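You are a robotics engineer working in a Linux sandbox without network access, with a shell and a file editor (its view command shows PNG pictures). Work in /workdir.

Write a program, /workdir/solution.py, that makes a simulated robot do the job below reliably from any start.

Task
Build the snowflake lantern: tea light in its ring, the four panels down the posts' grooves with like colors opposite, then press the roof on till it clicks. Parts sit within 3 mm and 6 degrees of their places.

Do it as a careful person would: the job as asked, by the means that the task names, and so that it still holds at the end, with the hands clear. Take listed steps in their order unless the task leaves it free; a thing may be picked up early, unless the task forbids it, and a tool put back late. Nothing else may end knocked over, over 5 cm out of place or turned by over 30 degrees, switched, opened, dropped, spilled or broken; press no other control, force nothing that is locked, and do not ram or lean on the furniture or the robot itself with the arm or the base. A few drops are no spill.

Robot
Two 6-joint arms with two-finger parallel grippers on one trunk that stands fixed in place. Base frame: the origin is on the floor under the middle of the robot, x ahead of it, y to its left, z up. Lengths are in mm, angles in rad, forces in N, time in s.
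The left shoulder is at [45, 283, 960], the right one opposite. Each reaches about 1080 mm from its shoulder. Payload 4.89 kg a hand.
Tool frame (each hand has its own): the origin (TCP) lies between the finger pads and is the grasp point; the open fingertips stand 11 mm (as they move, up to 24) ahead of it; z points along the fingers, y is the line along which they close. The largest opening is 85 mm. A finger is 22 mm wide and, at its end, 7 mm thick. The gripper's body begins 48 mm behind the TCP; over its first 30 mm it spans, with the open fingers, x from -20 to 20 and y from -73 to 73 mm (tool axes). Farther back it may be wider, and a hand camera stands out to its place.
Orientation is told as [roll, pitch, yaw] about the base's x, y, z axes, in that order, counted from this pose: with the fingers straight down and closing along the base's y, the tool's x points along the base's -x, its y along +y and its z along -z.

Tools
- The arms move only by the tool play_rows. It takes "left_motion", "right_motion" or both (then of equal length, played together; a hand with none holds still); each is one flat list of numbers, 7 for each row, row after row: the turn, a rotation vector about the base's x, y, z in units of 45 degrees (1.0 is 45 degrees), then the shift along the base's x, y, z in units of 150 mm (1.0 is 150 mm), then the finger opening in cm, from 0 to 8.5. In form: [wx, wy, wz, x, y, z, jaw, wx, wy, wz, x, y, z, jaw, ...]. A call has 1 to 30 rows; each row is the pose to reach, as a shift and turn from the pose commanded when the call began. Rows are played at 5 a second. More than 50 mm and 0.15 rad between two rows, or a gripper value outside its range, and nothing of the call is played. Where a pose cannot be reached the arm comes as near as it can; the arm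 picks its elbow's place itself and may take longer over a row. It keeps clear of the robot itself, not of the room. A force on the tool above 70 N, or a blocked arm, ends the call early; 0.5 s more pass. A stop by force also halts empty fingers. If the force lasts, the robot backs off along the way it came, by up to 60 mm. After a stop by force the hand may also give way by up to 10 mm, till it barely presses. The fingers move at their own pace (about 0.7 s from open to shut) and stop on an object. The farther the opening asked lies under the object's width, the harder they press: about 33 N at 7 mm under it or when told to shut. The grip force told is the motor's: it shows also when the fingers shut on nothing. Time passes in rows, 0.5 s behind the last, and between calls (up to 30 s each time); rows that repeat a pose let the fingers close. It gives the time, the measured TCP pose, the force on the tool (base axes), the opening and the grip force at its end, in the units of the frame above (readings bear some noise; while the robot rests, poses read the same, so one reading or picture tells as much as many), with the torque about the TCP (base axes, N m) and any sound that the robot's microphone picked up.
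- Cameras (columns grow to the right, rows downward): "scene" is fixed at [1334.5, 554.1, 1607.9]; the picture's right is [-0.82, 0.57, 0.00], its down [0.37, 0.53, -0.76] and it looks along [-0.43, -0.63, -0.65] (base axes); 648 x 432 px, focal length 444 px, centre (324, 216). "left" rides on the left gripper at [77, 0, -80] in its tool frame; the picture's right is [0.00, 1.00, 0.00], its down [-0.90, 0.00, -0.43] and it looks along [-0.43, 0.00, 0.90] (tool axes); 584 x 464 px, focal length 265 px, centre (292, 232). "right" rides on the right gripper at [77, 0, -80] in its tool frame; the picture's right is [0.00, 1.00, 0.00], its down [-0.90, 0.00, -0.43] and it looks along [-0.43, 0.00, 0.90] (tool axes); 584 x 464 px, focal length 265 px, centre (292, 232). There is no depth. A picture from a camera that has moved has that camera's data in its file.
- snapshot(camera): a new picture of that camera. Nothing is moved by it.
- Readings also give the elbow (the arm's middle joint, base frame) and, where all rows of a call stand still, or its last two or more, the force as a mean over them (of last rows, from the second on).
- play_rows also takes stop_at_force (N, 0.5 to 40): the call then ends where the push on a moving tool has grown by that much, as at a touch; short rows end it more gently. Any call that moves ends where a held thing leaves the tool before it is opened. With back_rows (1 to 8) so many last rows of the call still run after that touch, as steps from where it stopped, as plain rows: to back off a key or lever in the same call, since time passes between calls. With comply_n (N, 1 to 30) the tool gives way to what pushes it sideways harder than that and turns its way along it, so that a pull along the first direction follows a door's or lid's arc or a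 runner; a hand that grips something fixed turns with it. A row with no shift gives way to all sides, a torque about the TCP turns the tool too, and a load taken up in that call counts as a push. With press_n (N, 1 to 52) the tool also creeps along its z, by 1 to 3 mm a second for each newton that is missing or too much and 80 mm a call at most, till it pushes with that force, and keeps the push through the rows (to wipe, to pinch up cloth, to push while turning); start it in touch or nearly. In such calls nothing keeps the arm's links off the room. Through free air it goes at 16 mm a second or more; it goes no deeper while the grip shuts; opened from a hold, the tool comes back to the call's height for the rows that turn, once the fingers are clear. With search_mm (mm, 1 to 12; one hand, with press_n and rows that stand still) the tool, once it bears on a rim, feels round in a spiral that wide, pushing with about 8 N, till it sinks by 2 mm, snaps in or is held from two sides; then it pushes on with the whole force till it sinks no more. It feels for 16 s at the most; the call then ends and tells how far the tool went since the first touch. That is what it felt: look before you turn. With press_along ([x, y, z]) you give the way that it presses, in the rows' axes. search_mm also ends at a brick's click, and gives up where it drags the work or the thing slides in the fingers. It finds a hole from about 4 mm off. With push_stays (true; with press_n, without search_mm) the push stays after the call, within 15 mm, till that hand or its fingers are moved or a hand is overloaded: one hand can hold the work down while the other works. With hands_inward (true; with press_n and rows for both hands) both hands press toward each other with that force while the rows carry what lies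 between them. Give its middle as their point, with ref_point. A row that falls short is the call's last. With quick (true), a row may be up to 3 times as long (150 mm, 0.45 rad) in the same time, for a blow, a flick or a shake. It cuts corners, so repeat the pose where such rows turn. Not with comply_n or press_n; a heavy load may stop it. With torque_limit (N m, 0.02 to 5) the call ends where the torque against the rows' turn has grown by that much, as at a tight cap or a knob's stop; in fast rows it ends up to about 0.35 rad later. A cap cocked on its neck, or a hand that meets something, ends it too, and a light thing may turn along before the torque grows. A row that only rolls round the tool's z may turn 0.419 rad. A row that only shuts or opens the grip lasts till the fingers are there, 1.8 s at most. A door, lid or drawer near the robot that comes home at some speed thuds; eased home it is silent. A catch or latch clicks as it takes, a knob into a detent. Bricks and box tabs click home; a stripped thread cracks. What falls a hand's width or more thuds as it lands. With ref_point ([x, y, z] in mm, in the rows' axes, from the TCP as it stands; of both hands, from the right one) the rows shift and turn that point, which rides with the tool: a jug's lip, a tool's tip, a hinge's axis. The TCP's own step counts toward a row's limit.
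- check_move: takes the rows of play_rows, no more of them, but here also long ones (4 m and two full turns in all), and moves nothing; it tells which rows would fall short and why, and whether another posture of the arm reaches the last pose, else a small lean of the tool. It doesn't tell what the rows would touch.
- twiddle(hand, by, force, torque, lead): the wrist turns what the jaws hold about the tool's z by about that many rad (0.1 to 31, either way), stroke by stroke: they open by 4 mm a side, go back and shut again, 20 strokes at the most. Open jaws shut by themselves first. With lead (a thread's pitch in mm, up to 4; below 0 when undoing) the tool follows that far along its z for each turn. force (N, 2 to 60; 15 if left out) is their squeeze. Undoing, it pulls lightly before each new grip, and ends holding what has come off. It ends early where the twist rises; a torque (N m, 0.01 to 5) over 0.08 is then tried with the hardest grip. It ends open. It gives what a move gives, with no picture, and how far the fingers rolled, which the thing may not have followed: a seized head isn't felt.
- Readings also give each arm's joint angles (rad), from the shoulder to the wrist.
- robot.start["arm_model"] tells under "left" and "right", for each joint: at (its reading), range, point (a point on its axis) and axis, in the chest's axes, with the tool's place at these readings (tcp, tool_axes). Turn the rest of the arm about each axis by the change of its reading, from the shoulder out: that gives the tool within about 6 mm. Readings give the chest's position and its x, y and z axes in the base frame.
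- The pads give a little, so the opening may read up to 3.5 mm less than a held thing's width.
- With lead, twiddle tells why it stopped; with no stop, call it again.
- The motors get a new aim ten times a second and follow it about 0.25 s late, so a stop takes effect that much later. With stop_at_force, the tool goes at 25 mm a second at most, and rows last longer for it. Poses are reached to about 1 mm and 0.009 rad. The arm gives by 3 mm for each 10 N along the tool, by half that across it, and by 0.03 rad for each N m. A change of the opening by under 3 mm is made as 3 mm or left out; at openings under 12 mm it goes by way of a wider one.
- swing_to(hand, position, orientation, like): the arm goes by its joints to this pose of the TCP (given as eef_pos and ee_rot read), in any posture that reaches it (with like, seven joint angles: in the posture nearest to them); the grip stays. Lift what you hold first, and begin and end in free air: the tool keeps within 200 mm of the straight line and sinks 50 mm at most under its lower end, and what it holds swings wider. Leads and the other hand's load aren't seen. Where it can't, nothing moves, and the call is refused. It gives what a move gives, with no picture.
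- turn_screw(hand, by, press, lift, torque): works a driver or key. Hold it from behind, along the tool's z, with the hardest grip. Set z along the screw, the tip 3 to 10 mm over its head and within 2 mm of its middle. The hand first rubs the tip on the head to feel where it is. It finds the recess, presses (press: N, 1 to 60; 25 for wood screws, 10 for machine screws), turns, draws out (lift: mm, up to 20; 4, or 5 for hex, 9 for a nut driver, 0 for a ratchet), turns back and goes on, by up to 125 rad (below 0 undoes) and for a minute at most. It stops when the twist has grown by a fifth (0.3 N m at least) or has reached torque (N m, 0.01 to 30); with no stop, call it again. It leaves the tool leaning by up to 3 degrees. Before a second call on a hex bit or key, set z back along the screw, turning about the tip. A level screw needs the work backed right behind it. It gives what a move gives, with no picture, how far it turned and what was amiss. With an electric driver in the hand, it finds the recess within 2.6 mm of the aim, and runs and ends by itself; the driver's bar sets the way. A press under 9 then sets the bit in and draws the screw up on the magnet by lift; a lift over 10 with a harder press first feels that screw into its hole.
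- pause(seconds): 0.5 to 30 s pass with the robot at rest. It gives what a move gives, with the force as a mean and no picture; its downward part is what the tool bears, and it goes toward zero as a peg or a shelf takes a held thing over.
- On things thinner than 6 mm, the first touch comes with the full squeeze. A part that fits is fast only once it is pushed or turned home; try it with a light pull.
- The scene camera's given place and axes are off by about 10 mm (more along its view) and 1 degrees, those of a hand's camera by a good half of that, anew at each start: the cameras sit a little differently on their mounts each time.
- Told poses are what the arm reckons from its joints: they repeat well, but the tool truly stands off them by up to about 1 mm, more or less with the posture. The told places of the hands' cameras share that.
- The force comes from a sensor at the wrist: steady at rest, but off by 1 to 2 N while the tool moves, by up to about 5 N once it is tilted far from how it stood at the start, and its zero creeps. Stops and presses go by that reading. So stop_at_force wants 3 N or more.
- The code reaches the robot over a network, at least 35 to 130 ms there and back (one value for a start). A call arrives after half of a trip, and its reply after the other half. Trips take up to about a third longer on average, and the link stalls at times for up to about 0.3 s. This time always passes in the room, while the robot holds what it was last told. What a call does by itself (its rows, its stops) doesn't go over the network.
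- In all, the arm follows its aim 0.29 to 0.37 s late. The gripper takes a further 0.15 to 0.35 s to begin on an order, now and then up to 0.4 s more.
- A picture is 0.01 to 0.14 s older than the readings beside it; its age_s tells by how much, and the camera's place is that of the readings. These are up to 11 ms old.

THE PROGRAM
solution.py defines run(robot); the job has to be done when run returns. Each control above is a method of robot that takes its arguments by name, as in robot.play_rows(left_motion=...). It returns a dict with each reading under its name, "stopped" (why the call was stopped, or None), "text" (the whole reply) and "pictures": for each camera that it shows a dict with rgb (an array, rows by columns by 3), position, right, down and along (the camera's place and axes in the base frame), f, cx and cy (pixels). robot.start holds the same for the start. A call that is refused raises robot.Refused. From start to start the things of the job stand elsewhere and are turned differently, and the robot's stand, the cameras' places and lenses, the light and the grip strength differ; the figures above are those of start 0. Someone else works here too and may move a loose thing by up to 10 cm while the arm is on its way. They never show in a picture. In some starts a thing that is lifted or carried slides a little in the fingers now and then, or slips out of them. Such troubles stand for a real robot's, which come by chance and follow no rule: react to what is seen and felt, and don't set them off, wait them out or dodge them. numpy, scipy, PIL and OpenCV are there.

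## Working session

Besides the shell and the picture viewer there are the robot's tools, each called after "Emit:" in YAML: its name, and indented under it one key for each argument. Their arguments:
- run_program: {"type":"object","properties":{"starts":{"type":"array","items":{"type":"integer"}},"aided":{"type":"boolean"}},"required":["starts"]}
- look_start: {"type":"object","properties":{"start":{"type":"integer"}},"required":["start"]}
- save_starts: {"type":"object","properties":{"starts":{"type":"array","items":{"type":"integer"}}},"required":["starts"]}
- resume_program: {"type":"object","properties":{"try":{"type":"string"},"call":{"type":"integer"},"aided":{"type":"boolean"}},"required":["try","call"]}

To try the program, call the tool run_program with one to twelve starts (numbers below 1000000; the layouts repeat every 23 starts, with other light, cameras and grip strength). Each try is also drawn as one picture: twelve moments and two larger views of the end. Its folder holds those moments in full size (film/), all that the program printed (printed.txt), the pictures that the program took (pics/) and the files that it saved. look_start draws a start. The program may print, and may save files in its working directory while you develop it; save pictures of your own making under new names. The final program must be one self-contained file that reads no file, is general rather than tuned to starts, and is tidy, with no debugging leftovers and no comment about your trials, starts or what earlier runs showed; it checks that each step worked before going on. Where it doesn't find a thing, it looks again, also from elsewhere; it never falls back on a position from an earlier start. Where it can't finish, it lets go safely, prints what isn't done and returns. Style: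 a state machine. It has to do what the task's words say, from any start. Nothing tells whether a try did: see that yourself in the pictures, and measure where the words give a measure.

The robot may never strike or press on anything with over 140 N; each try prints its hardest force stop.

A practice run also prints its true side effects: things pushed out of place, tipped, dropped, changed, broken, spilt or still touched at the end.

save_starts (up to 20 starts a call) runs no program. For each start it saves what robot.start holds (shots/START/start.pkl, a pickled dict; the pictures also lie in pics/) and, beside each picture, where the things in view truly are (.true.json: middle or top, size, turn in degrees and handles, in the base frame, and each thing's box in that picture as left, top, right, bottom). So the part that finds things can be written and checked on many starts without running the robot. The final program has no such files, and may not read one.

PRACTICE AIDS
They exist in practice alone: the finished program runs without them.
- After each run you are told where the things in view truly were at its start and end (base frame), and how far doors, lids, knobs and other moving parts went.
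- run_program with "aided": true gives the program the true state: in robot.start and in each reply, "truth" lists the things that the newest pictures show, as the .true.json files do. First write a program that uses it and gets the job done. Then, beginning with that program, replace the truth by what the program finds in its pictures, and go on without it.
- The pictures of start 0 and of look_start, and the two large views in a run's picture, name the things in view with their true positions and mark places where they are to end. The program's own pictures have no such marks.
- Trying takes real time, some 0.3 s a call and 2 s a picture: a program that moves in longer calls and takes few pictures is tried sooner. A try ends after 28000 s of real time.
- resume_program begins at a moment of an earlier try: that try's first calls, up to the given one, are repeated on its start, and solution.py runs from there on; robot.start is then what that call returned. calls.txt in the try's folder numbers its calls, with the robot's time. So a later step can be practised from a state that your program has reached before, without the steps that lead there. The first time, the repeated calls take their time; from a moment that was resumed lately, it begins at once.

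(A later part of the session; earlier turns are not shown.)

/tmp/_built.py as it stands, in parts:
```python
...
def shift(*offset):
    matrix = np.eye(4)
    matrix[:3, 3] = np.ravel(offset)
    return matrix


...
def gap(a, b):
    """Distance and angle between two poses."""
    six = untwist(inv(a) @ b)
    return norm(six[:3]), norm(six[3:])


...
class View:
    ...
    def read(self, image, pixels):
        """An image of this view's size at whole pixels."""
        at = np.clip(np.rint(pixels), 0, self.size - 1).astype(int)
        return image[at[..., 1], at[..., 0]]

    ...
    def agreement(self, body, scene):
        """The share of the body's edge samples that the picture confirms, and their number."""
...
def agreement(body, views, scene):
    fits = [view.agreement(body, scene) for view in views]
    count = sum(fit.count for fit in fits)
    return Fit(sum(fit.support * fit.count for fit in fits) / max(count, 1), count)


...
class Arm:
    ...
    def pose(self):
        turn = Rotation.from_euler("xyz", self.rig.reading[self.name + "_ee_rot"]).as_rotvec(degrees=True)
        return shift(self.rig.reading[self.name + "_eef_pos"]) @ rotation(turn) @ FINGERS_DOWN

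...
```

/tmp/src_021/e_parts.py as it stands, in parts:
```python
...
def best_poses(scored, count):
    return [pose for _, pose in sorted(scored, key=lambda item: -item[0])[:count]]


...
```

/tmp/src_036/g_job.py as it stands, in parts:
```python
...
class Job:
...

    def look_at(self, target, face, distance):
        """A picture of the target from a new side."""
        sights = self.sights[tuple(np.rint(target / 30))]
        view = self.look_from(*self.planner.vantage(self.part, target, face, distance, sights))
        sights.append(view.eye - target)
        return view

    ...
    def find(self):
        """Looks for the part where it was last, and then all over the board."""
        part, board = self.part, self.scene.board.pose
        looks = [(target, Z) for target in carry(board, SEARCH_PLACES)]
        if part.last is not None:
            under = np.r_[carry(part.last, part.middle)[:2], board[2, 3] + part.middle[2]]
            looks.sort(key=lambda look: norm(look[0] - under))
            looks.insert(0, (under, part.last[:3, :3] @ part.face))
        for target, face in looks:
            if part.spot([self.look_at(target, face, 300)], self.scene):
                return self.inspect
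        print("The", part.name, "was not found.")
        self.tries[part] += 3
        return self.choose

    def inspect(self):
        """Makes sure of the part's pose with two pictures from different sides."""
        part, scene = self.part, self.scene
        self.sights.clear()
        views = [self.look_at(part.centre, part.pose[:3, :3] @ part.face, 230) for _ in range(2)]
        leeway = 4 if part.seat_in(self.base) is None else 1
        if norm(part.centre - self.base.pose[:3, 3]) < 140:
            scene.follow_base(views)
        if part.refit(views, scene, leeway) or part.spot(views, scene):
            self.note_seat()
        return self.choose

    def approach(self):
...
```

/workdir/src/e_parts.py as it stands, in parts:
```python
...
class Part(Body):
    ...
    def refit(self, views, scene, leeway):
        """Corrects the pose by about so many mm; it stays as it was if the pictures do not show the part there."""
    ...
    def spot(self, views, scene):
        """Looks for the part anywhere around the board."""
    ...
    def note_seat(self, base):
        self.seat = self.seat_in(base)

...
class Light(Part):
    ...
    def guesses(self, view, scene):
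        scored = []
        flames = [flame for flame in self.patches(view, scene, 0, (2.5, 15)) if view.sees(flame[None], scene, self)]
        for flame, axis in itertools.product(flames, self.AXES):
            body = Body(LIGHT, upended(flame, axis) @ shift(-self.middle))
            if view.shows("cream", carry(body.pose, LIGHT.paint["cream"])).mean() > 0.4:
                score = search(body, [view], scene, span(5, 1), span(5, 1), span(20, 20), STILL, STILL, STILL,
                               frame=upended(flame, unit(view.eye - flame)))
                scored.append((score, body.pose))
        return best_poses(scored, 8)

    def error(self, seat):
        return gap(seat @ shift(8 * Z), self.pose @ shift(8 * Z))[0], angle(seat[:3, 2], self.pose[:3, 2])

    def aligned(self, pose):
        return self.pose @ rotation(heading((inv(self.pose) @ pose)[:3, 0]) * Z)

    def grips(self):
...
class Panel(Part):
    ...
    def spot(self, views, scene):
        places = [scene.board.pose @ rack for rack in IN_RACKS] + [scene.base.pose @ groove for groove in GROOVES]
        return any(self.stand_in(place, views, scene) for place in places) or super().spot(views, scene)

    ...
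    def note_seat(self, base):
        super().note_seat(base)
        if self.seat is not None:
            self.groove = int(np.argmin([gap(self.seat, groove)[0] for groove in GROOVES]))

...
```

```bash
cd /workdir && cat src/b_fit.py src/c_find.py; cat dev/resume.py dev/t_stock.py dev/t_side.py
```

```text
# ---------------------------------------------------------------- fitting shapes to pictures

Fit = namedtuple("Fit", "support count")
DAYLIGHT = np.array([-0.05, -0.02])  # the hue of white, till the camera's own is known


class View:
    """A picture, its camera's pose, and the hands that stand in its way."""

    def __init__(self, picture, mount, white, hands, tool):
        axes = np.array([picture["right"], picture["down"], picture["along"]], float).T
        self.told = shift(picture["position"])
        self.told[:3, :3] = Rotation.from_matrix(axes).as_matrix()
        self.pose = self.told @ mount
        self.focal = picture["f"]
        self.centre = np.array([picture["cx"], picture["cy"]]) - 0.5
        rgb = np.asarray(picture["rgb"], np.float32)
        self.rgb = rgb * np.float32(170 / max(np.percentile(rgb, 90), 20))
        self.size = np.array(rgb.shape[1::-1])
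        self.hands, self.tool = hands, tool
        levels = np.log(cv2.GaussianBlur(self.rgb, (0, 0), 0.8) + 8)
        self.hue, self.brightness = levels[..., :2] - levels[..., 1:], levels[..., 1]
        self.colours = self.masks(white)

    @property
    def eye(self):
        return self.pose[:3, 3]

    def project(self, points):
        local = (points - self.eye) @ self.pose[:3, :3]
        return local[..., :2] / np.maximum(local[..., 2:], 1e-3) * self.focal + self.centre

    def rays(self, pixels):
        return unit(np.c_[(pixels - self.centre) / self.focal, np.ones(len(pixels))] @ self.pose[:3, :3].T)

    def inside(self, pixels):
        return ((pixels > 4) & (pixels < self.size - 5)).all(-1)

    def sees(self, points, scene, body):
        """Which of the body's points lie in the picture and are not hidden. A panel cannot sink into the board."""
        seen = self.inside(self.project(points))
        blockers = [(hand, 1.5) for hand in self.hands]
        blockers += [(other, -0.3 if other is body or other.shape in (BOARD, RACK_BARS) else 0.5)
                     for other in scene if (body.shape, other.shape) != (PANEL, BOARD)]
        for blocker, grow in blockers:
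            if seen.any():
                seen[seen] = ~blocker.hides(points[seen], self.eye, grow)
        return seen

    def read(self, image, pixels):
        """An image of this view's size at whole pixels."""
        at = np.clip(np.rint(pixels), 0, self.size - 1).astype(int)
        return image[at[..., 1], at[..., 0]]

    def features(self, body, scene):
        """The body's edge samples in sight: points, pixels, normals in the picture, stripe or not."""
        samples, stripes = body.shape.features(carry(inv(body.pose), self.eye))
        points, along = carry(body.pose, samples[:, :3]), samples[:, 3:] @ body.pose[:3, :3].T
        seen = self.sees(points, [body] + [other for other in scene if other is not body], body)
        seen &= norm(np.cross(unit(points - self.eye), along), axis=1) > 0.12
        points, pixels = points[seen], self.project(points[seen])
        along = unit(self.project(points + 0.1 * along[seen]) - pixels)
        return points, pixels, along[:, ::-1] * [-1, 1], stripes[seen]

    def paint(self, body, scene):
        """For each of the body's colours, its points in sight."""
        others = [other for other in scene if other is not body]
        for colour, points in body.shape.painted(carry(inv(body.pose), self.eye)).items():
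            points = carry(body.pose, points)
            yield colour, points[self.sees(points, others, body)]

    @cached_property
    def contrast(self):
        """How clear an edge is at each pixel, for eight directions of its normal."""
        smooth = cv2.GaussianBlur(self.rgb, (0, 0), 1.0)
        dx, dy = cv2.Sobel(smooth, -1, 1, 0) / 8, cv2.Sobel(smooth, -1, 0, 1) / 8
        across = np.dstack([norm(dx * np.cos(turn) + dy * np.sin(turn), axis=2)
                            for turn in np.arange(8, dtype=np.float32) * np.float32(np.pi / 8)])
        clear = np.maximum(across - np.roll(across, 4, axis=2), 0)
        return clear / (clear + 10)

    def masks(self, white):
        """Where the colours of the parts show, given the hue of white."""
        warm, sunny = (self.hue - np.float32(white)).transpose(2, 0, 1)
        masks = {"red": (warm > 0.6) & (sunny < 0.31),
                 "green": (warm < -0.24) & (sunny > 0.06),
                 "yellow": (warm > 0.09) & (warm < 0.49) & (sunny > 0.34),
                 "white": (np.abs(warm) < 0.14) & (np.abs(sunny) < 0.13) & (self.brightness > 4.7),
                 "cream": (np.abs(warm - 0.06) < 0.1) & (np.abs(sunny - 0.12) < 0.13) & (self.brightness > 3.6)}
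        masks["panel"] = masks["red"] | masks["green"]
        masks["pale"] = ~masks["panel"]
        return masks

    def shows(self, colour, points):
        """Whether the picture has this colour at each of the points."""
        pixels = self.project(points)
        return self.read(self.colours[colour], pixels) & self.inside(pixels)

    def blobs(self, colour, height, smallest, largest):
        """Where patches of a colour lie if they are at that height, for sizes in a range (mm)."""
        _, _, stats, middles = cv2.connectedComponentsWithStats(self.colours[colour].astype(np.uint8))
        found = []
        for area, ray in zip(stats[1:, cv2.CC_STAT_AREA], self.rays(middles[1:])):
            if area >= 5 and ray[2] < -0.2:
                point = self.eye + ray * (height - self.eye[2]) / ray[2]
                size = np.sqrt(area) * ((point - self.eye) @ self.pose[:3, 2]) / self.focal
                found += [point] * bool(smallest < size < largest)
        return found

    def find_edges(self, pixels, normals, reach, stripes):
        """How far along each normal the picture's edge or stripe lies, and how clear it is."""
        steps = span(reach + 2.5, 0.5)
        profile = 0
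        for aside in (-1, 0, 1):
            at = (pixels + aside * normals[:, ::-1] * [-1, 1])[:, None] + steps[:, None] * normals[:, None]
            profile += cv2.remap(self.rgb, at.astype(np.float32), None, cv2.INTER_CUBIC,
                                 borderMode=cv2.BORDER_REPLICATE) / 3
        pale, steps = profile.min(2), steps[3:-3]
        ridge = np.maximum(pale[:, 3:-3] - (pale[:, :-6] + pale[:, 6:]) / 2, 0)
        ridge *= pale[:, 3:-3] > np.maximum(pale[:, :-6], pale[:, 6:]) - 0.5 * ridge
        signal = np.where(stripes[:, None], ridge, norm(profile[:, 4:-2] - profile[:, 2:-4], axis=2))
        middle = signal[:, 1:-1]
        peaks = (middle >= signal[:, :-2]) & (middle > signal[:, 2:]) & (middle > 7)
        merit = peaks * np.sqrt(middle) * np.exp(-0.5 * (steps[1:-1] / reach) ** 2)
        rows, best = np.arange(len(pixels)), merit.argmax(1) + 1
        before, peak, after = (signal[rows, best + k] for k in (-1, 0, 1))
        offset = steps[best] + 0.25 * (before - after) / np.minimum(before - 2 * peak + after, -1e-6)
        return offset, peak * (merit.max(1) > 0)

    def agreement(self, body, scene):
        """The share of the body's edge samples that the picture confirms, and their number."""
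        _, pixels, normals, stripes = self.features(body, scene)
        if not len(pixels):
            return Fit(0.0, 0)
        offset, strength = self.find_edges(pixels, normals, 1.5, stripes)
        return Fit(float(np.mean((np.abs(offset) < 0.8) & (strength > 0))), len(pixels))


def agreement(body, views, scene):
    fits = [view.agreement(body, scene) for view in views]
    count = sum(fit.count for fit in fits)
    return Fit(sum(fit.support * fit.count for fit in fits) / max(count, 1), count)


def colour_shares(body, views, scene, moves=np.eye(4)[None]):
    """For each of the body's colours in sight, and each small move in the room, the share of points that show it."""
    hits = defaultdict(list)
    for view in views:
        for colour, points in view.paint(body, scene):
            hits[colour].append(view.shows(colour, moved(moves, points)))
    hits = {colour: np.hstack(found) for colour, found in hits.items()}
    return {colour: found.mean(1) for colour, found in hits.items() if found.shape[1] >= 3}


def moved(moves, points):
    return points @ moves[:, :3, :3].transpose(0, 2, 1) + moves[:, None, :3, 3]


def match(body, views, scene, moves):
    """For each small move of the body in the room, how well its edges and colours then match the pictures."""
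    total, count = np.zeros(len(moves)), 0
    for view in views:
        points, _, normals, _ = view.features(body, scene)
        every = max(1, len(points) // 150)
        points, normals = points[::every], normals[::every]
        direction = np.rint(np.arctan2(normals[:, 1], normals[:, 0]) * 8 / np.pi).astype(int) % 8
        pixels = view.project(moved(moves, points))
        at = np.clip(np.rint(pixels), 0, view.size - 1).astype(int)
        total += (view.contrast[at[..., 1], at[..., 0], direction] * view.inside(pixels)).sum(1)
        count += len(points)
    shares = colour_shares(body, views, scene, moves)
    return total / max(count, 1) + (np.prod(list(shares.values()), axis=0) if shares else 0)


def search(body, views, scene, *ranges, frame=None):
    """Moves the body to the best of a grid of shifts and turns (six ranges) in a frame, or in its own."""
    frame = body.pose if frame is None else frame
    grid = np.array(list(itertools.product(*ranges)), float)
    moves = np.tile(np.eye(4), (len(grid), 1, 1))
    moves[:, :3, :3] = Rotation.from_rotvec(grid[:, 3:], degrees=True).as_matrix()
    moves[:, :3, 3] = grid[:, :3]
    moves = frame @ moves @ inv(frame)
    scores = np.concatenate([match(body, views, scene, moves[i:i + 4000]) for i in range(0, len(moves), 4000)])
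    scores -= 0.02 * norm(grid / np.maximum(np.abs(grid).max(0), 1), axis=1)
    body.pose = moves[scores.argmax()] @ body.pose
    return scores.max()


def best_poses(scored, count):
    return [pose for _, pose in sorted(scored, key=lambda item: -item[0])[:count]]


def adjust(bodies, views, scene, doubts, reaches=(4, 3, 2.5, 2, 1.5, 1.5)):
    """Fits poses to the edges of the bodies in the views.

    doubts names the bodies and views that may move, each with six standard
    deviations in its own frame. Returns the covariance of them all.
    """
    free = list(doubts)
    starts = [thing.pose for thing in free]
    prior = np.diag(np.concatenate([np.asarray(doubts[thing], float) ** -2 for thing in free]))
    normal = prior
    for reach in reaches:
        rows, misses, weights = [np.empty((0, len(prior)))], [[]], [[]]
        for view, body in itertools.product(views, bodies):
            points, pixels, normals, stripes = view.features(body, scene)
            if not len(points):
                continue
            offset, strength = view.find_edges(pixels, normals, reach, stripes)
            local = (points - view.eye) @ view.pose[:3, :3]
            slope = np.c_[normals, -(normals * local[:, :2]).sum(1) / local[:, 2]] * view.focal / local[:, 2:]
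            slope = slope @ view.pose[:3, :3].T
            row = np.zeros((len(points), len(prior)))
            for thing, sign in ((body, 1), (view, -1)):
                if thing in doubts:
                    axes, i = thing.pose[:3, :3], 6 * free.index(thing)
                    lever = np.radians(np.cross(points - thing.pose[:3, 3], slope))
                    row[:, i:i + 6] = sign * np.c_[slope @ axes, lever @ axes]
            rows.append(row)
            misses.append(offset)
            weights.append(strength / (strength + 15))
        rows, misses, weights = np.vstack(rows), np.concatenate(misses), np.concatenate(weights)
        drift = np.concatenate([untwist(inv(start) @ thing.pose) for start, thing in zip(starts, free)])
        step = np.zeros(len(prior))
        for _ in range(5):
            weighted = rows.T * weights / (1 + ((misses - rows @ step) / (0.3 * reach)) ** 2) / 0.6 ** 2
            normal = weighted @ rows + prior
            step = np.linalg.solve(normal, weighted @ misses - prior @ drift)
        for i, thing in enumerate(free):
            thing.pose = thing.pose @ twist(step[6 * i:6 * i + 6])
    return inv(normal)


def doubt(mm, degrees):
    return [mm] * 3 + [degrees] * 3


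# ---------------------------------------------------------------- finding the lantern

IN_RACKS = [shift(rack + 2 * X) @ rotation(-2 * Y) @ rotation(90 * Z) for rack in RACKS]  # the slots lean a little
PANEL_FACE = np.array([(x, 0, z) for x in (-32, 32) for z in (28, 48, 68, 88)] + [(0, 0, 89)], float)
WHITE_FLOOR = np.vstack([circle(10, FLOOR, 4), circle(30, FLOOR, 8)])
STILL = [0]


def spot_lantern(view):
    """The best two unlike poses at which a white floor and four racked panels match the picture's colours."""
    places = np.stack(np.meshgrid(span(350, 7) + 750, span(500, 7), span(100, 20) + 800), -1).reshape(-1, 3)
    places = places[view.shows("white", places + FLOOR * Z)]
    places = places[view.shows("white", places[:, None] + WHITE_FLOOR).mean(1) > 0.6]
    scored = []
    for yaw in range(0, 360, 4):
        turn, rest, score = rotation(yaw * Z), places, np.zeros(len(places))
        for rack in IN_RACKS:
            share = view.shows("panel", rest[:, None] + carry(turn @ rack, PANEL_FACE)).mean(1)
            rest, score = rest[share > 0.3], (score + share)[share > 0.3]
        score += view.shows("white", rest[:, None] + carry(turn, outline(square(47, FLOOR), 4)[:, :3])).mean(1)
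        if len(rest):
            scored.append((score.max(), shift(rest[score.argmax()]) @ turn))
    poses = best_poses(scored, len(scored))
    return poses[:1] + [pose for pose in poses if gap(pose, poses[0])[1] > 45][:1]


def fixtures(pose):
    """The board and the racked panels that go with a lantern at this pose."""
    return [Body(BOARD, pose), Body(RACK_BARS, pose)] + [Body(PANEL, pose @ rack) for rack in IN_RACKS]


class Sighting:
    """Where an arm's camera stood, seen from the lantern's base, how sure that is, and the hues of the floor."""

    def __init__(self, arm, view, guess, rough):
        base, scene = Body(BASE, guess), fixtures(guess)
        if rough:
            search(base, [view], scene, span(24, 2), span(24, 2), span(32, 4), STILL, STILL, span(4, 2))
        search(base, [view], scene, span(8, 1), span(8, 1), span(9, 1.5), STILL, STILL, STILL)
        scene = fixtures(base.pose)
        covariance = adjust([base], [view], scene, {view: doubt(10, 1.5)}, (3, 2.5, 2, 2, 1.5, 1.5, 1.5))
        fit = view.agreement(base, scene)
        self.good = fit.support > 0.66 and fit.count > 100
        self.arm, self.view, self.camera = arm, view, inv(base.pose) @ view.pose
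        self.hues = view.read(view.hue, view.project(carry(base.pose, WHITE_FLOOR)))
        self.weight = inv(np.linalg.cholesky(covariance + np.diag(doubt(0.3, 0.05)) ** 2))


def calibrate(arms, sightings, guess):
    """Finds how the cameras sit on their mounts and how they show white; returns the pose of the base."""
    doubts = np.array([200, 200, 200, 0.3, 0.3, 30] + doubt(6, 0.5) * len(arms))

    def misses(values):
        base, *mounts = (twist(six) for six in values.reshape(-1, 6))
        return np.concatenate([values / doubts] + [
            seen.weight @ untwist(inv(guess @ base @ seen.camera) @ seen.view.told @ mounts[arms.index(seen.arm)])
            for seen in sightings])

    solution = least_squares(misses, np.zeros(len(doubts)), loss="soft_l1", f_scale=2)
    base, *mounts = (twist(six) for six in solution.x.reshape(-1, 6))
    for arm, mount in zip(arms, mounts):
        hues = [hue for seen in sightings if seen.arm is arm for hue in seen.hues]
        arm.mount, arm.white = mount, np.median(hues or [DAYLIGHT], axis=0)
    base = guess @ base
    base = shift(base[:3, 3]) @ rotation(heading(base[:3, 0]) * Z)
    for seen in sightings:
        seen.view.pose, seen.view.colours = base @ seen.camera, seen.view.masks(seen.arm.white)
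    return base
# resume.py RUN_startN call [extra.py] : dev build that restores the job's state as it was after that call
import sys,pickle,base64,glob
d,K=sys.argv[1],int(sys.argv[2])
log=pickle.load(open('/workdir/runs/%s/log.pkl'%d,'rb')); marks=pickle.load(open('/workdir/runs/%s/marks.pkl'%d,'rb'))
m=[m for m in marks if m[0]>=K+1 and m[1] in ('inspect','take_stock','release','lost','choose')][0]; print('state after',m[0]-1,m[1])
start={k:v for k,v in log[0][2].items() if k!='pictures'}
for n,kw,r in log[:K+1]:
    if isinstance(r,dict) and 'left_eef_pos' in r: start.update({k:v for k,v in r.items() if k!='pictures'})
blob=base64.b64encode(pickle.dumps((start,m[2]))).decode()
src=''.join(open(f).read() for f in sorted(glob.glob('/workdir/src/*.py')))+open('/workdir/dev/rec.py').read()
src+='''
import base64
_START,_M=_pk.loads(base64.b64decode(%r))
def _first(job): return job.choose
def _run(rec):
    rec.start={**_START,'pictures':{}}; rec.log[0]=('start',{},rec.start)
    job=Job(rec); S=job.scene; S.base.pose=_M['base']; S.board.pose=_M['board']
    for p,q,s in zip(S.parts,_M['parts'],_M['seats']):
        p.pose=q
        if s is not None: p.pose=S.base.pose@s; p.note_seat(S.base)
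    for p,c in zip(S.panels,_M['colours']): p.colour=c; p.name=c+' panel'
    for a in job.arms: a.mount=_M['mounts'][a.name]; a.white=_M.get('whites',{}).get(a.name,DAYLIGHT)
    job.part=S.parts[_M['part'] or 0]; _mark(job,'calibrate')
    job.survey=lambda: _first(job)
    job.run()
'''%blob
for f in sys.argv[3:]: src+=open(f).read()
open('/workdir/solution.py','w').write(src)
import sys; sys.path.insert(0,'dev')
from lib import *
out=[]
for d in sorted(sum([glob.glob('runs/'+p) for p in sys.argv[1:]],[])):
    log,marks,views=replay(d); k,_,m=[m for m in marks if m[1]=='take_stock'][0]
    S=scene_at(m); vs=[v for v in views if v.i<k]; s=d[-3:]
    for p in (S.roof,S.light):
        old=p.pose; ok=p.spot(vs,S)
        s+=' %s'%('miss' if not ok else 'new' if old is None else '%.1f'%gap(old,p.pose)[0])
    out.append(s)
print(' | '.join(out))
import sys; sys.path.insert(0,'dev')
from lib import *
import re
log,marks,views=replay('runs/037_start201'); m=[m for m in marks if m[1]=='take_stock'][0][2]
def pics(d,m,lo,hi):
    out=[]
    for f in sorted(glob.glob(d+'/pics/*.png')):
        k,c=re.search(r'/(\d+)_(\w+)\.png',f).groups()
        if lo<=int(k)<=hi:
            j=json.load(open(f[:-3]+'json')); j['rgb']=cv2.imread(f)[...,::-1]
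            v=View(j,m['mounts'][c],m['whites'][c],[],None); v.i=int(k)
            cam=shift(CAMERA); cam[:3,:3]=Rotation.from_matrix(np.array([[0,1,0],[-.9,0,-.43],[-.43,0,.9]]).T).as_matrix()
            v.hands=[Body(hand_shape(85,False),v.told@inv(cam))]; out.append(v)
    return out
vs=pics('runs/036_start201',m,40,125)
S=scene_at(m); p=S.light
if __name__=='__main__':
    p.pose=upended([751,-220,828],unit(np.array([.37,.93,0])))@shift(-17.5*Z); search(p,vs[:6],S,*[span(4,1)]*3,span(15,5),span(15,5),STILL); print(p.refit(vs[:6],S,4),p.pose,p.centre); true=p.pose; c=p.centre; ims=[]
    for v in vs:
        p.pose=true; paint={k:len(x) for k,x in v.paint(p,S)}; sh={k:round(float(x[0]),2) for k,x in colour_shares(p,[v],S).items()}; ag='%.2f/%d'%agreement(p,[v],S)
        near=[round(float(view.shows("cream", f + circle(9, -7, 12)).mean()),2) for view in [v] for f in p.patches(v,S,0,(2.5,15)) if norm(f-c)<30]
        ims.append(draw(v,[p],S,c,45,3,str(v.i)))
        t=time.process_time(); ok=p.spot([v],S)
        print(v.i,ok and ('%.1f mm %.0f deg'%p.error(true)+' %.2f/%d'%agreement(p,[v],S),{k:round(float(x[0]),2) for k,x in colour_shares(p,[v],S).items()}),'%.1fs'%(time.process_time()-t),'true:',*sh.values(),ag)
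    sheet(ims[:21],7)
    if len(sys.argv)>1:
      for v in vs[:12]:
        p.pose=true; pts=dict(v.paint(p,S))['cream']
        if len(pts): px=v.project(pts); h=v.read(v.hue,px)-m['whites']['left' if v.i in(51,62,70,72,74,77,79) else 'right']; print(v.i,'warm',np.percentile(h[:,0],[0,50,100]),'sunny',np.percentile(h[:,1],[0,50,100]),'b',np.percentile(v.read(v.brightness,px),[0,50,100]))
```

```bash
cd /workdir && python3 - <<'E'
import re
p='src/e_parts.py'; s=open(p).read()
s=s.replace('''        return best_poses(scored, 8)

    def error(self, seat):
        return gap(seat @ shift(8 * Z)''','''        return best_poses(scored, 8)

    def identify(self, views, scene):
        """It is small and the table has like colours, so its edges have to match well."""
        return super().identify(views, scene) and agreement(self, views, scene).support > 0.7

    def error(self, seat):
        return gap(seat @ shift(8 * Z)''')
open(p,'w').write(s)
p='src/g_job.py'; s=open(p).read()
s=s.replace('''    def look_at(self, target, face, distance):
        """A picture of the target from a new side."""
        sights = self.sights[tuple(np.rint(target / 30))]
''','''    def look_at(self, target, face, distance, sights):
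        """A picture of the target from a side that is not yet among the sights."""
''')
s=s.replace('''            if part.spot([self.look_at(target, face, 300)], self.scene):''','''            if part.spot([self.look_at(target, face, 300, self.sights[tuple(np.rint(target / 30))])], self.scene):''')
s=s.replace('''        part, scene = self.part, self.scene
        self.sights.clear()
        views = [self.look_at(part.centre, part.pose[:3, :3] @ part.face, 230) for _ in range(2)]
''','''        part, scene, sights = self.part, self.scene, []
        views = [self.look_at(part.centre, part.pose[:3, :3] @ part.face, 230, sights) for _ in range(2)]
''')
s=s.replace('''        if part.refit(views, scene, leeway) or part.spot(views, scene):
            self.note_seat()
''','''        if part.refit(views, scene, leeway) or part.spot(views, scene):
            self.sights.clear()
            self.note_seat()
''')
open(p,'w').write(s)
E
cat dev/lib.py; cat src/f_plan.py; grep -n "look_at" src/*.py dev/*.py
```

```text
import glob,pickle,sys,time,json,os
_src=''.join(open(f).read() for f in sorted(glob.glob('/workdir/src/*.py')))
open('/tmp/_built.py','w').write(_src)
exec(compile(_src,'/tmp/_built.py','exec'))
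np.set_printoptions(precision=2,suppress=True,linewidth=170)
def load(d):
    log=pickle.load(open(d+'/log.pkl','rb'))
    for n,kw,r in log:
        if isinstance(r,dict):
            for p in r['pictures'].values():
                if p['rgb'].ndim<3: p['rgb']=cv2.imdecode(p['rgb'],1)
    return log
def pose_of(r,name):
    turn=Rotation.from_euler("xyz",r[name+"_ee_rot"]).as_rotvec(degrees=True)
    return shift(r[name+"_eef_pos"])@rotation(turn)@FINGERS_DOWN
def views_of(log,mounts=None):
    out=[];last=None
    for i,(n,kw,r) in enumerate(log):
        if not isinstance(r,dict): continue
        if 'left_eef_pos' in r: last=r
        if n=='snapshot':
            c=kw['camera']
            hands=[Body(hand_shape(round(last[a+'_grip_width']),a!=c),pose_of(last,a)) for a in('left','right')]
            v=View(r['pictures'][c],(mounts or {}).get(c,np.eye(4)),DAYLIGHT,hands,None); v.cam=c; v.i=i; v.reading=last; v.truth=r.get('truth'); v.raw=r['pictures'][c]['rgb']
            out.append(v)
    return out
def draw(v,bodies=(),scene=(),centre=None,half=None,sc=3,text=''):
    im=np.clip(v.rgb,0,255).astype(np.uint8)[...,::-1]
    x0=y0=0
    if centre is not None:
        c=v.project(np.asarray(centre,float)); x0,y0=int(c[0]-half),int(c[1]-half)
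        im=cv2.warpAffine(im,np.float32([[1,0,-x0],[0,1,-y0]]),(2*half,2*half))
    im=cv2.resize(im,None,fx=sc,fy=sc,interpolation=cv2.INTER_CUBIC)
    for b in bodies:
        _,px,nr,st=v.features(b,scene)
        if len(px):
            off,s=v.find_edges(px,nr,1.5,st)
            for p,o,k in zip(px,off,s):
                q=((p-[x0,y0]+0.5)*sc-0.5)
                cv2.circle(im,(int(q[0]*16),int(q[1]*16)),14,(255,255,0) if abs(o)<0.8 and k>0 else (255,0,255),-1,cv2.LINE_AA,4)
    cv2.putText(im,text,(3,14),0,0.45,(0,255,255),1)
    return im
def sheet(ims,cols,out='v/a.png'):
    h=max(i.shape[0] for i in ims); w=max(i.shape[1] for i in ims)
    ims=[cv2.copyMakeBorder(i,0,h-i.shape[0],0,w-i.shape[1],0) for i in ims]
    while len(ims)%cols: ims.append(ims[0]*0)
    cv2.imwrite(out,np.vstack([np.hstack(ims[i:i+cols]) for i in range(0,len(ims),cols)]))
DATA=sorted(glob.glob('/workdir/runs/00[78]_*'),key=lambda d:int(d.split('start')[1]))
def truth(log,name):
    return [t for t in log[0][2]['truth'] if name in t['name']]
def replay(d):
    log=load(d); marks=pickle.load(open(d+'/marks.pkl','rb'))
    mounts=[m for m in marks if m[1]=='calibrate'][0][2]['mounts']
    views=views_of(log,mounts); k,_,m=[m for m in marks if m[1]=='calibrate'][0]
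    for c in mounts:
        hs=[v.read(v.hue,v.project(carry(m['base'],WHITE_FLOOR))) for v in views if v.i<k and v.cam==c]
        for v in views:
            if v.cam==c and hs: v.colours=v.masks(np.median(np.vstack(hs),0))
    return log,marks,views
def scene_at(m):
    S=Scene(); S.base.pose=m['base']; S.board.pose=m['board']
    for p,q in zip(S.parts,m['parts']): p.pose=q
    for p,c in zip(S.panels,m['colours']): p.colour=c
    return S


# ---------------------------------------------------------------- planning

Plan = namedtuple("Plan", "cost arm grip jaws seat final")


def raised(pose, height):
    return shift(height * Z) @ pose


def eased(arm, pose):
    """The pose, with the fingers leaned outward as far as the arm needs to reach it."""
    outward = np.cross(-Z, unit((pose[:3, 3] - arm.reach.foot) * [1, 1, 0]))
    for _ in range(25):
        if arm.reach.spare(pose) > 15:
            break
        pose = placed(rotation(2 * outward) @ pose, pose[:3, 3])
    return pose


def apart(arm, poses, other, others, distance=162):
    """Whether two arms keep that far from each other at all of these poses."""
    return min(cdist(arm.reach.links(a), other.reach.links(b)).min() for a in poses for b in others) > distance


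def hidden_share(points, eye, bodies):
    return np.any([body.hides(points, eye, 0) for body in bodies], axis=0).mean()


class Planner:
    """Chooses grips, ways and viewpoints that are in reach and keep clear of the scene.

    A load is a part with its pose in the tool's frame.
    """

    def __init__(self, arms, scene):
        self.arms, self.scene = arms, scene

    def aloft(self, arm, pose, load=None):
        """The pose raised till the hand and its load pass over everything on the board."""
        top = self.scene.top
        for _ in range(3):
            spare = carry(pose, hand_shape(24).corners)[:, 2].min() - top - HEADROOM
            if load:
                part, hold = load
                spare = min(spare, carry(pose @ hold, part.shape.corners)[:, 2].min() - top - part.headroom)
            pose = eased(arm, raised(pose, max(0, -spare)))
        return pose

    def route(self, arm, start, goal, load=None):
        """Waypoints up from the start, across, and down to the goal."""
        a, b = self.aloft(arm, start, load), self.aloft(arm, goal, load)
        across = [self.aloft(arm, between(a, b, k / 4), load) for k in (1, 2, 3) if gap(a, b)[0] > 60]
        return [a, *across, b, goal]

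    def straight(self, pose):
        """How far a part at this pose moves straight up or down: out of a rack, or out of the lantern."""
        x, y, z = carry(inv(self.scene.base.pose), pose[:3, 3])
        return POST_TOP + HOVER - z if max(abs(x), abs(y)) < 50 and z < POST_TOP else RACK_TOP + 8

    def reach_cost(self, arm, pose, grip):
        tool = pose @ grip
        spare = min(arm.reach.spare(tool), arm.reach.spare(raised(tool, self.straight(pose))))
        if spare < 4 or angle(tool[:3, 2], -Z) > 50:
            return np.inf
        return max(0, 32 - spare) ** 2 / 120 + (heading(-tool[:3, 0]) / 90) ** 4 / 4

    def room_cost(self, part, pose, plan, grazing=0):
        """What it costs that hand and part come near other things on their way to this pose, or from it."""
        others, tool, hold = self.scene.without(part), pose @ plan.grip, inv(plan.grip)
        top = raised(tool, self.straight(pose))
        slanted = way(top, self.aloft(plan.arm, top, (part, hold)), 25)
        least = grazing + min(clearance(part.shape, at @ hold, others, 10 - grazing) for at in slanted)
        for at in [tool, *way(tool, top, 25), *slanted]:
            if least > 1:
                least = min(least, clearance(hand_shape(plan.jaws.open), at, others, 10))
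        return (10 - least) ** 2 / 16 if least > 1 else np.inf

    def cheapest(self, part, options, start, frame):
        """The best of the plans, with the room at the start and at their seats counted in; None if none works."""
        best, least, at_start = None, np.inf, {}
        for option in sorted(options, key=lambda option: option.cost):
            if option.cost >= least:
                break
            key = option.arm, id(option.grip)
            if key not in at_start:
                at_start[key] = self.room_cost(part, start, option, grazing=3)
            cost = option.cost + at_start[key]
            if cost < least and option.seat is not None:
                cost += self.room_cost(part, frame @ option.seat, option)
            if cost < least:
                best, least = option._replace(cost=cost), cost
        return best

    def plan(self, part, arms, final=True):
        """An arm, a grip and a seat for the part, or with final false, a place to put it down."""
        options, frame = [], (self.scene.base if final else self.scene.board).pose
        for arm, grip in itertools.product(arms, part.grips()):
            cost = grip.cost + self.reach_cost(arm, part.pose, grip.pose)
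            for seat in (part.seats if final else part.rests)(grip.pose) if cost < np.inf else ():
                total = cost + self.reach_cost(arm, frame @ seat, grip.pose)
                options.append(Plan(total, arm, grip.pose, part.jaws, seat, final))
        return self.cheapest(part, options, part.pose, frame)

    def plan_pick_up(self, part):
        """An arm and a grip that take a lying panel by its edges."""
        options = [Plan(grip.cost + self.reach_cost(arm, part.pose, grip.pose), arm, grip.pose, EDGEWISE, None, False)
                   for arm in self.arms for grip in part.edge_grips()]
        return self.cheapest(part, options, raised(part.pose, 3), None)

    def plan_hand_over(self, giver, taker, part, hold):
        """The pose in which the giver holds out a panel, with its free end rising, and the taker's plan."""
        options = []
        for final, back, turn, lean in itertools.product((True, False), (40, 100), (70, 55), range(30, 71, 10)):
            if options and not final:
                break
            position = [self.scene.base.pose[0, 3] - back, 20 * giver.side, self.scene.top + 100]
            offer = tool_pose(position, -turn * giver.side, lean)
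            part.pose = part.upright(offer @ hold)
            plan = giver.reach.spare(offer) > 15 and self.plan(part, [taker], final)
            tool, part.pose = plan and part.pose @ plan.grip, None
            if plan and apart(giver, [offer], taker, [tool], 90) and \
                    clearance(hand_shape(plan.jaws.open), tool, [Body(hand_shape(85), offer)]) > 8:
                options.append((offer, plan._replace(cost=plan.cost + lean / 15)))
        return min(options, key=lambda option: option[1].cost, default=(None, None))

    def share_grooves(self):
        """Gives each loose panel a free groove, with like colours opposite and easy reach."""
        loose = [panel for panel in self.scene.panels if panel.seat is None]
        taken = {panel.groove: panel for panel in self.scene.panels if panel.seat is not None}
        free = [groove for groove in range(4) if groove not in taken]
        costs = {}
        for panel, groove in itertools.product(loose, free):
            panel.groove = groove
            plan = panel.pose is not None and self.plan(panel, self.arms)
            costs[panel, groove] = plan.cost if plan else (self.scene.base.pose @ GROOVES[groove])[0, 3] / 5

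        def cost(order):
            sides = {**taken, **dict(zip(order, loose))}
            unlike = sum(sides[groove].colour != sides[groove + 2].colour for groove in (0, 1))
            return 1000 * unlike + sum(costs[panel, groove] for groove, panel in zip(order, loose))

        for groove, panel in zip(min(itertools.permutations(free), key=cost), loose):
            panel.groove = groove

    def viewpoints(self, arm, target, leans, distances):
        """Tool poses in reach from which the arm's camera sees the target, on the arm's own side."""
        poses = [looking_at(target, *how) for how in itertools.product(span(90, 15), leans, distances)]
        return [pose for pose in poses if arm.reach.spare(pose) > 15 and (pose[1, 3] - target[1]) * arm.side > -40]

    def roomy(self, pose, bodies):
        return clearance(hand_shape(85), pose, bodies, 30) >= 30

    def vantage(self, part, target, face, distance, earlier):
        """An arm and a pose that would show the part at the target, near the face's line and unlike earlier sights."""
        around, others = target + cylinder(20, 0, 20), self.scene.without(part)

        def merit(option):
            eye = carry(option[1], CAMERA)
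            novelty = min([35] + [angle(eye - target, sight) for sight in earlier]) / 35
            return novelty - 2 * hidden_share(around, eye, others) + min(0.9, abs(unit(eye - target) @ face))

        options = [(arm, self.aloft(arm, pose)) for arm, other in (self.arms, self.arms[::-1])
                   for pose in self.viewpoints(arm, target, (0, 15, 30, 45), [distance])
                   if apart(arm, [pose], other, [other.home])]
        return max(options, key=merit, default=(self.arms[0], self.arms[0].home))

    def lookout(self, helper, plan, part, earlier):
        """A pose, unlike the earlier ones, from which the helper sees the part enter its seat."""
        seat = self.scene.base.pose @ plan.seat
        entering = raised(seat, part.mouth - plan.seat[2, 3])
        tools = [eased(plan.arm, raised(seat @ plan.grip, rise))
                 for rise in np.linspace(0, POST_TOP + part.headroom - plan.seat[2, 3], 3)]
        others, hands = self.scene.without(part), [Body(hand_shape(plan.jaws.open), tool) for tool in tools]
        target, points = entering[:3, 3], carry(entering, part.shape.edges[:, :3])

        def merit(pose):
            eye = carry(pose, CAMERA)
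            clear = (1 - hidden_share(points, eye, others)) * abs(unit(target - eye) @ tools[0][:3, 1])
            return clear - norm(target - eye) / 1500 - sum(gap(pose, other)[1] < 20 for other in earlier)

        for pose in sorted(self.viewpoints(helper, target, (20, 35, 50, 60), (200, 250, 300)), key=merit)[::-1]:
            if apart(helper, [pose], plan.arm, tools) and self.roomy(pose, others + hands) and \
                    apart(helper, self.route(helper, helper.home, pose), plan.arm, tools[-1:]):
                return pose
        return helper.home
src/g_job.py:91:    def look_at(self, target, face, distance, sights):
src/g_job.py:245:            if part.spot([self.look_at(target, face, 300, self.sights[tuple(np.rint(target / 30))])], self.scene):
src/g_job.py:254:        views = [self.look_at(part.centre, part.pose[:3, :3] @ part.face, 230, sights) for _ in range(2)]
```

```bash
cd /workdir && (timeout 560 python3 dev/t_stock.py '029_*' '021_*' > /tmp/o1.txt 2>&1 &  timeout 560 python3 dev/t_side.py > /tmp/o2.txt 2>&1; wait); cat /tmp/o1.txt; cut -c1-150 /tmp/o2.txt
```

```text
143 0.7 0.3 | 144 0.2 0.2 | 145 0.1 0.1 | 146 0.1 0.6 | 147 0.4 0.3 | 148 0.2 0.2 | 149 0.3 0.1 | 150 0.3 0.2 | 151 3.0 0.2 | 152 0.6 0.3 | 153 0.9 0.2 | 154 0.2 0.5 | 171 0.3 0.4 | 172 0.2 0.8 | 173 0.5 0.4 | 174 0.5 1.2 | 175 0.6 0.8 | 176 0.4 0.4 | 177 0.7 0.4 | 178 0.3 0.1 | 179 0.4 0.3 | 180 0.2 0.1 | 181 0.2 0.5 | 182 0.4 0.2
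True [[   0.86   -0.34    0.38  744.42]
 [  -0.35    0.14    0.93 -237.12]
 [  -0.37   -0.93   -0.    827.38]
 [   0.      0.      0.      1.  ]] [ 753.06 -215.81  827.38]
42 ('0.4 mm 1 deg 0.88/86', {'yellow': 0.67, 'cream': 0.92}) 0.4s true: 0.83 0.92 0.80/88
45 ('2.1 mm 0 deg 0.97/69', {'yellow': 1.0, 'cream': 1.0}) 0.8s true: 0.8 1.0 0.96/69
47 ('114.3 mm 50 deg 0.82/39', {'yellow': 0.6, 'cream': 1.0}) 0.4s true: 1.0 0.96/73
51 ('2.8 mm 2 deg 0.84/89', {'yellow': 1.0, 'cream': 0.92}) 0.4s true: 1.0 0.83 0.82/90
55 ('2.3 mm 2 deg 0.91/87', {'yellow': 1.0, 'cream': 0.92}) 0.4s true: 1.0 0.92 0.82/88
58 ('1.8 mm 2 deg 0.96/69', {'yellow': 1.0, 'cream': 1.0}) 0.9s true: 0.8 1.0 0.91/69
62 ('3.9 mm 2 deg 0.84/90', {'yellow': 1.0, 'cream': 0.92}) 0.7s true: 1.0 0.83 0.87/89
66 False 0.5s true: 1.0 0.96/72
70 False 1.1s true: 0.00/0
72 False 0.9s true: 1.0 0.91/33
74 False 0.6s true: 1.0 0.92/49
77 ('0.7 mm 3 deg 0.94/86', {'yellow': 1.0, 'cream': 0.75}) 0.9s true: 1.0 0.83 0.88/91
79 ('10.7 mm 7 deg 0.91/76', {'yellow': 1.0, 'cream': 1.0}) 0.5s true: 1.0 0.83 0.76/89
83 False 0.3s true: 1.0 0.86/57
87 ('9.7 mm 5 deg 0.95/57', {'yellow': 0.83, 'cream': 0.88}) 0.8s true: 0.83 0.88 0.86/64
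91 False 0.3s true: 1.0 0.97/73
94 ('2.4 mm 1 deg 0.88/90', {'yellow': 1.0, 'cream': 0.92}) 0.5s true: 1.0 0.83 0.86/90
97 False 0.8s true: 0.00/0
99 False 0.7s true: 1.0 0.88/33
101 False 0.6s true: 1.0 0.86/49
103 ('3.4 mm 2 deg 0.90/89', {'yellow': 0.67, 'cream': 0.75}) 0.9s true: 0.67 0.83 0.85/91
106 ('8.9 mm 6 deg 0.85/88', {'yellow': 0.83, 'cream': 0.92}) 0.5s true: 1.0 0.83 0.78/89
109 False 0.0s true: 1.0 0.84/55
113 ('10.5 mm 3 deg 1.00/57', {'yellow': 0.83, 'cream': 0.75}) 0.8s true: 0.83 0.88 0.83/65
117 False 0.6s true: 1.0 0.94/69
119 False 0.9s true: 1.0 0.90/73
123 False 1.3s true: 0.00/0
125 False 0.7s true: 1.0 0.91/33
```

```bash
cd /workdir && sed -n 22,48p runs/036_start201/calls.txt | cut -c1-200; cat dev/rec.py; cat src/d_arm.py
```

```text
22 53.5 s play_rows
23 54.4 s play_rows
24 56.6 s play_rows
25 58.4 s play_rows
26 59.7 s play_rows
27 61.3 s play_rows
28 62.8 s play_rows
29 64.2 s play_rows
30 67.7 s play_rows
31 72.1 s play_rows
32 72.2 s snapshot
33 78.0 s play_rows
34 78.0 s snapshot
35 81.2 s play_rows
36 81.2 s snapshot
37 84.9 s play_rows
38 89.3 s play_rows
39 89.4 s snapshot
40 94.2 s play_rows
41 97.8 s play_rows
42 97.8 s snapshot
43 103.7 s play_rows
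44 103.7 s snapshot
45 107.6 s play_rows
46 112.0 s play_rows
47 112.0 s snapshot
48 116.5 s play_rows


# ---- development recorder
import pickle as _pk, time as _time
np.set_printoptions(precision=1,suppress=True,linewidth=200)
_T=open('trace.txt','w')
def _p(*a): print(*a,file=_T,flush=True)
class _Rec:
    def __init__(s, robot):
        s._r=robot; s.start=robot.start; s.Refused=robot.Refused; s.log=[('start',{},robot.start)]; s.t=0; s.truth=robot.start.get('truth')
    def __getattr__(s,n):
        f=getattr(s._r,n)
        def call(**kw):
            try: r=f(**kw)
            except s.Refused as e:
                s.log.append((n,kw,('refused',str(e)))); _p('  REFUSED',n,e); raise
            s.t=r.get('t') or s.t
            q=dict(r); q['pictures']={c:{**p,'rgb':cv2.imencode('.png',np.asarray(p['rgb']))[1]} for c,p in (r.get('pictures') or {}).items()}
            s.log.append((n,kw,q))
            if 'out of reach' in r.get('text',''): _p('     [call %d]'%(len(s.log)-1),[v for k,v in r.items() if 'out of reach' in k])
            if r.get('stopped') or r.get('heard'): _p('     [call %d] %s | %s'%(len(s.log)-1,str(r.get('stopped'))[:90],r.get('heard')))
            return r
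        return call
_S=[]
Arm.force=property(lambda s: np.array(s.rig.reading[s.name+'_force']))
def _where(p): return (p.name,None if p.pose is None else (p.centre.round(),round(angle(Z,p.pose[:3,2]))))
def _mark(self,name):
    rec=self.rig.robot
    rec.marks.append((len(rec.log),name,{'base':self.base.pose,'board':self.scene.board.pose,'parts':[p.pose for p in self.scene.parts],'seats':[p.seat for p in self.scene.parts],'hold':self.hold,'plan':self.plan and (self.plan.arm.name,self.plan.grip,self.plan.seat),'part':self.part and self.scene.parts.index(self.part),'mounts':{a.name:a.mount for a in self.arms},'whites':{a.name:a.white for a in self.arms},'colours':[p.colour for p in self.scene.panels]}))
def _wrap(name,state):
    f=getattr(Job,name)
    def g(self,*a,**k):
        rec=self.rig.robot
        if state:
            _S.append(name); _p('%s #%d t=%.0f %s'%(name.upper(),len(rec.log),rec.t,self.part.name if self.part else ''))
        if name=='measure': _mark(self,'pre_measure')
        r=f(self,*a,**k)
        _mark(self,name)
        if name=='calibrate' and self.base.pose is not None: _p('   base',untwist(self.base.pose),[(untwist(a.mount),(a.white*100).round()) for a in self.arms],len(self.sightings))
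        if name=='take_stock': _p('  ',[_where(p) for p in self.scene.parts])
        if name in('find','inspect'): _p('  ',_where(self.part),'seated' if self.part.seat is not None else '')
        if name=='approach' and self.plan: _p('   plan',self.plan.arm.name,'c%.1f'%self.plan.cost,'lean%.0f'%angle(self.plan.grip[:3,2],-Z),'z%.0f'%self.plan.grip[2,3],'final' if self.plan.final else 'rest',None if self.plan.seat is None else self.plan.seat[:2,3],_where(self.part))
        if name in('grasp','pick_up','hold_out','take_over'): _p('   width %.1f force'%self.arm.opening,self.arm.force)
        if name=='measure': _p('   measure',r,'hold-plan',untwist(self.plan.grip@self.hold),'base',untwist(self.base.pose)[[0,1,5]])
        if name=='steer': _p('   steer',r,'#%d off %.2f'%(len(rec.log),self.offset(a[0])),untwist(inv(self.seat)@self.arm.pose@self.hold))
        if name=='lower': _p('   lower %.1f'%a[0],r,'h=%.1f'%self.height,self.arm.force)
        if name=='travel' and not r: _p('   travel fell short',a[0].name,gap(a[0].pose,a[1]))
        if name=='watch': _p('   eye',carry(inv(self.base.pose)@self.helper.pose,CAMERA),'w %.1f'%self.arm.opening)
        if name=='release': _p('   seat',self.part.seat is not None,None if self.part.pose is None else untwist(inv(self.seat)@self.part.pose))
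        return r
    setattr(Job,name,g)
for _n in 'survey calibrate take_stock choose find inspect approach grasp pick_up hold_out take_over put_back transport watch align insert back_off press release lost finish give_up'.split(): _wrap(_n,True)
for _n in 'measure steer lower travel'.split(): _wrap(_n,False)
def _cf(self,views,scene,_f=Part.confirmed):
    r=_f(self,views,scene); _p('      conf',self.name,r,' '.join('%.2f/%d'%v.agreement(self,scene) for v in views[:4]),{c:round(float(s[0]),2) for c,s in colour_shares(self,views,scene).items()}); return r
Part.confirmed=_cf
def _fb(self,views,_f=Scene.follow_base):
    r=_f(self,views); _p('      base',r,'%.2f/%d'%agreement(self.base,views,self)); return r
Scene.follow_base=_fb
_run=run
def run(robot):
    rec=_Rec(robot); rec.marks=[]
    try: _run(rec)
    finally:
        _pk.dump(rec.log,open('log.pkl','wb')); _pk.dump(rec.marks,open('marks.pkl','wb'))
        print('t=%.0f calls=%d'%(rec.t,len(rec.log)),{k:_S.count(k) for k in ('find','approach','back_off','lost','pick_up','put_back') if _S.count(k)})


# ---------------------------------------------------------------- arms

CAMERA = np.array([77.0, 0.0, -80.0])
CLEAR_SIGHT = unit(np.array([-0.22, 0.0, 1.0]))


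def tool_pose(position, yaw, lean):
    """Fingers down and turned by yaw, then leaned so that they point away from the camera's side."""
    return shift(position) @ rotation(yaw * Z) @ rotation(-lean * Y) @ FINGERS_DOWN


def looking_at(target, yaw, lean, distance):
    """The tool pose whose camera has the target in the part of its picture that the fingers leave free."""
    return tool_pose(target, yaw, lean) @ shift(-CAMERA - distance * CLEAR_SIGHT)


def between(a, b, share):
    """A pose on the way from a to b. The wrist never winds through the backward direction."""
    parts = []
    for pose in (a, b):
        tilt = swing(-Z, pose[:3, 2])
        parts.append(np.r_[pose[:3, 3], tilt, heading(-(rotation(-tilt) @ pose)[:3, 0])])
    mix = parts[0] + share * (parts[1] - parts[0])
    return shift(mix[:3]) @ rotation(mix[3:6]) @ rotation(mix[6] * Z) @ FINGERS_DOWN


def way(a, b, step=40.0):
    """The poses from a to b, at most one row apart."""
    halves = [between(a, b, k / 8) for k in range(9)]
    turn = max(gap(p, q)[1] for p, q in zip(halves, halves[1:])) * 8
    count = int(max(gap(a, b)[0] / step, turn / 7.5)) + 1
    return [between(a, b, k / count) for k in range(1, count + 1)]


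class Reach:
    """What an arm can reach with its elbow up, and where its links then lie, from the robot's arm model."""

    def __init__(self, model, chest):
        points, axes = np.array(model["point"]) + chest, np.array(model["axis"])
        self.foot = points[0]
        self.offsets = (points - points[0]) @ axes[1]
        self.hand = (np.array(model["tcp"]) + chest - points[5]) @ model["tool_axes"][2]
        self.wrist = abs((points[6] - points[5]) @ axes[5])
        self.upper, self.fore = (norm(np.cross(points[j] - points[i], axes[1])) for i, j in ((1, 3), (3, 4)))

    def plane(self, pose):
        """The normal of the arm's plane, the wrist's direction, and the forearm's end as seen from the shoulder."""
        centre = pose[:3, 3] - self.hand * pose[:3, 2] - self.foot
        bearing = np.arctan2(centre[1], centre[0]) - np.arcsin(self.offsets[5] / max(norm(centre[:2]), 250))
        across = np.array([-np.sin(bearing), np.cos(bearing), 0])
        out = np.cross(pose[:3, 2], across)
        return across, out, centre - self.wrist * unit(out) - self.offsets[5] * across

    def spare(self, pose):
        """The length that the arm has to spare at this pose; below 0 it is out of reach."""
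        _, out, end = self.plane(pose)
        if norm(end[:2]) < 200 or norm(out) < 0.45 or angle(unit(out), -pose[:3, 0]) > 150:
            return -100.0
        return self.upper + self.fore - norm(end)

    def links(self, pose):
        """Points along the middle of the arm's links."""
        across, out, end = self.plane(pose)
        along = min(self.upper, (self.upper ** 2 - self.fore ** 2 + end @ end) / (2 * norm(end)))
        elbow = along * unit(end) + np.sqrt(self.upper ** 2 - along ** 2) * np.cross(unit(end), across)
        joints = [(0 * Z, 1), (elbow, 1), (elbow, 3), (end, 4), (end, 5), (end + self.wrist * unit(out), 5)]
        chain = [self.foot + point + self.offsets[joint] * across for point, joint in joints]
        chain.append(carry(pose, -60 * Z))
        return np.vstack([np.linspace(a, b, int(norm(b - a) / 30) + 2) for a, b in zip(chain, chain[1:])])


class Arm:
    """One arm with its hand and camera."""

    def __init__(self, rig, name, side):
        self.rig, self.name, self.side = rig, name, side
        self.reach = Reach(rig.robot.start["arm_model"][name], np.array(rig.reading["chest position"]))
        self.mount, self.white = np.eye(4), DAYLIGHT
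        self.aim, self.jaw = self.pose, 85.0
        self.home = tool_pose(self.reach.foot + [420, -60 * side, 170], 0, 0)

    @property
    def pose(self):
        turn = Rotation.from_euler("xyz", self.rig.reading[self.name + "_ee_rot"]).as_rotvec(degrees=True)
        return shift(self.rig.reading[self.name + "_eef_pos"]) @ rotation(turn) @ FINGERS_DOWN

    @property
    def opening(self):
        return self.rig.reading[self.name + "_grip_width"]

    def hand(self, with_camera=True):
        return Body(hand_shape(round(self.opening), with_camera), self.pose)

    def rows(self, poses):
        """The poses as rows, which count from the pose that the arm aims at."""
        rows = []
        for pose in poses:
            turn = untwist(pose @ inv(self.aim))[3:]
            rows += [*(turn / 45), *((pose[:3, 3] - self.aim[:3, 3]) / 150), self.jaw / 10]
        return [float(value) for value in rows]

    def note_aim(self, goal):
        """Estimates the aim: near the goal if the tool got there, else where the tool is."""
        miss = untwist(inv(goal) @ self.pose)
        arrived = norm(miss[:3]) < 2 and norm(miss[3:]) < 1 and not self.rig.reading["stopped"]
        self.aim = goal @ twist(0.35 * miss) if arrived else self.pose

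    def play(self, poses, **options):
        """Plays the poses and tells why they ended early, if they did: "stopped" or "short"."""
        for first in range(0, len(poses), 30):
            batch = poses[first:first + 30]
            motion = {self.name + "_motion": self.rows(batch)}
            reading = self.rig.reading = self.rig.robot.play_rows(**motion, **options)
            self.note_aim(batch[-1])
            self.rig.clicked |= any(word in str(reading.get("heard")) for word in ("snap", "click"))
            if reading["stopped"]:
                return "stopped"
            if "out of reach" in reading["text"]:
                return "short"
        return None

    def move(self, *goals, step=40.0, **options):
        poses, last = [], self.aim
        for goal in goals:
            poses += way(last, goal, step)
            last = goal
        return self.play(poses, **options)

    def slide(self, offset, step=40.0, **options):
        return self.move(shift(offset) @ self.aim, step=step, **options)

    def set_jaw(self, opening):
        self.jaw = opening
        self.play([self.aim])

    def look(self):
        picture = self.rig.robot.snapshot(camera=self.name)["pictures"][self.name]
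        return View(picture, self.mount, self.white, [arm.hand(arm is not self) for arm in self.rig.arms], self.pose)


class Rig:
    """The robot with its latest reading."""

    def __init__(self, robot):
        self.robot, self.reading, self.clicked = robot, robot.start, False
        self.arms = [Arm(self, "left", 1), Arm(self, "right", -1)]

    def other(self, arm):
        return self.arms[arm is self.arms[0]]
```

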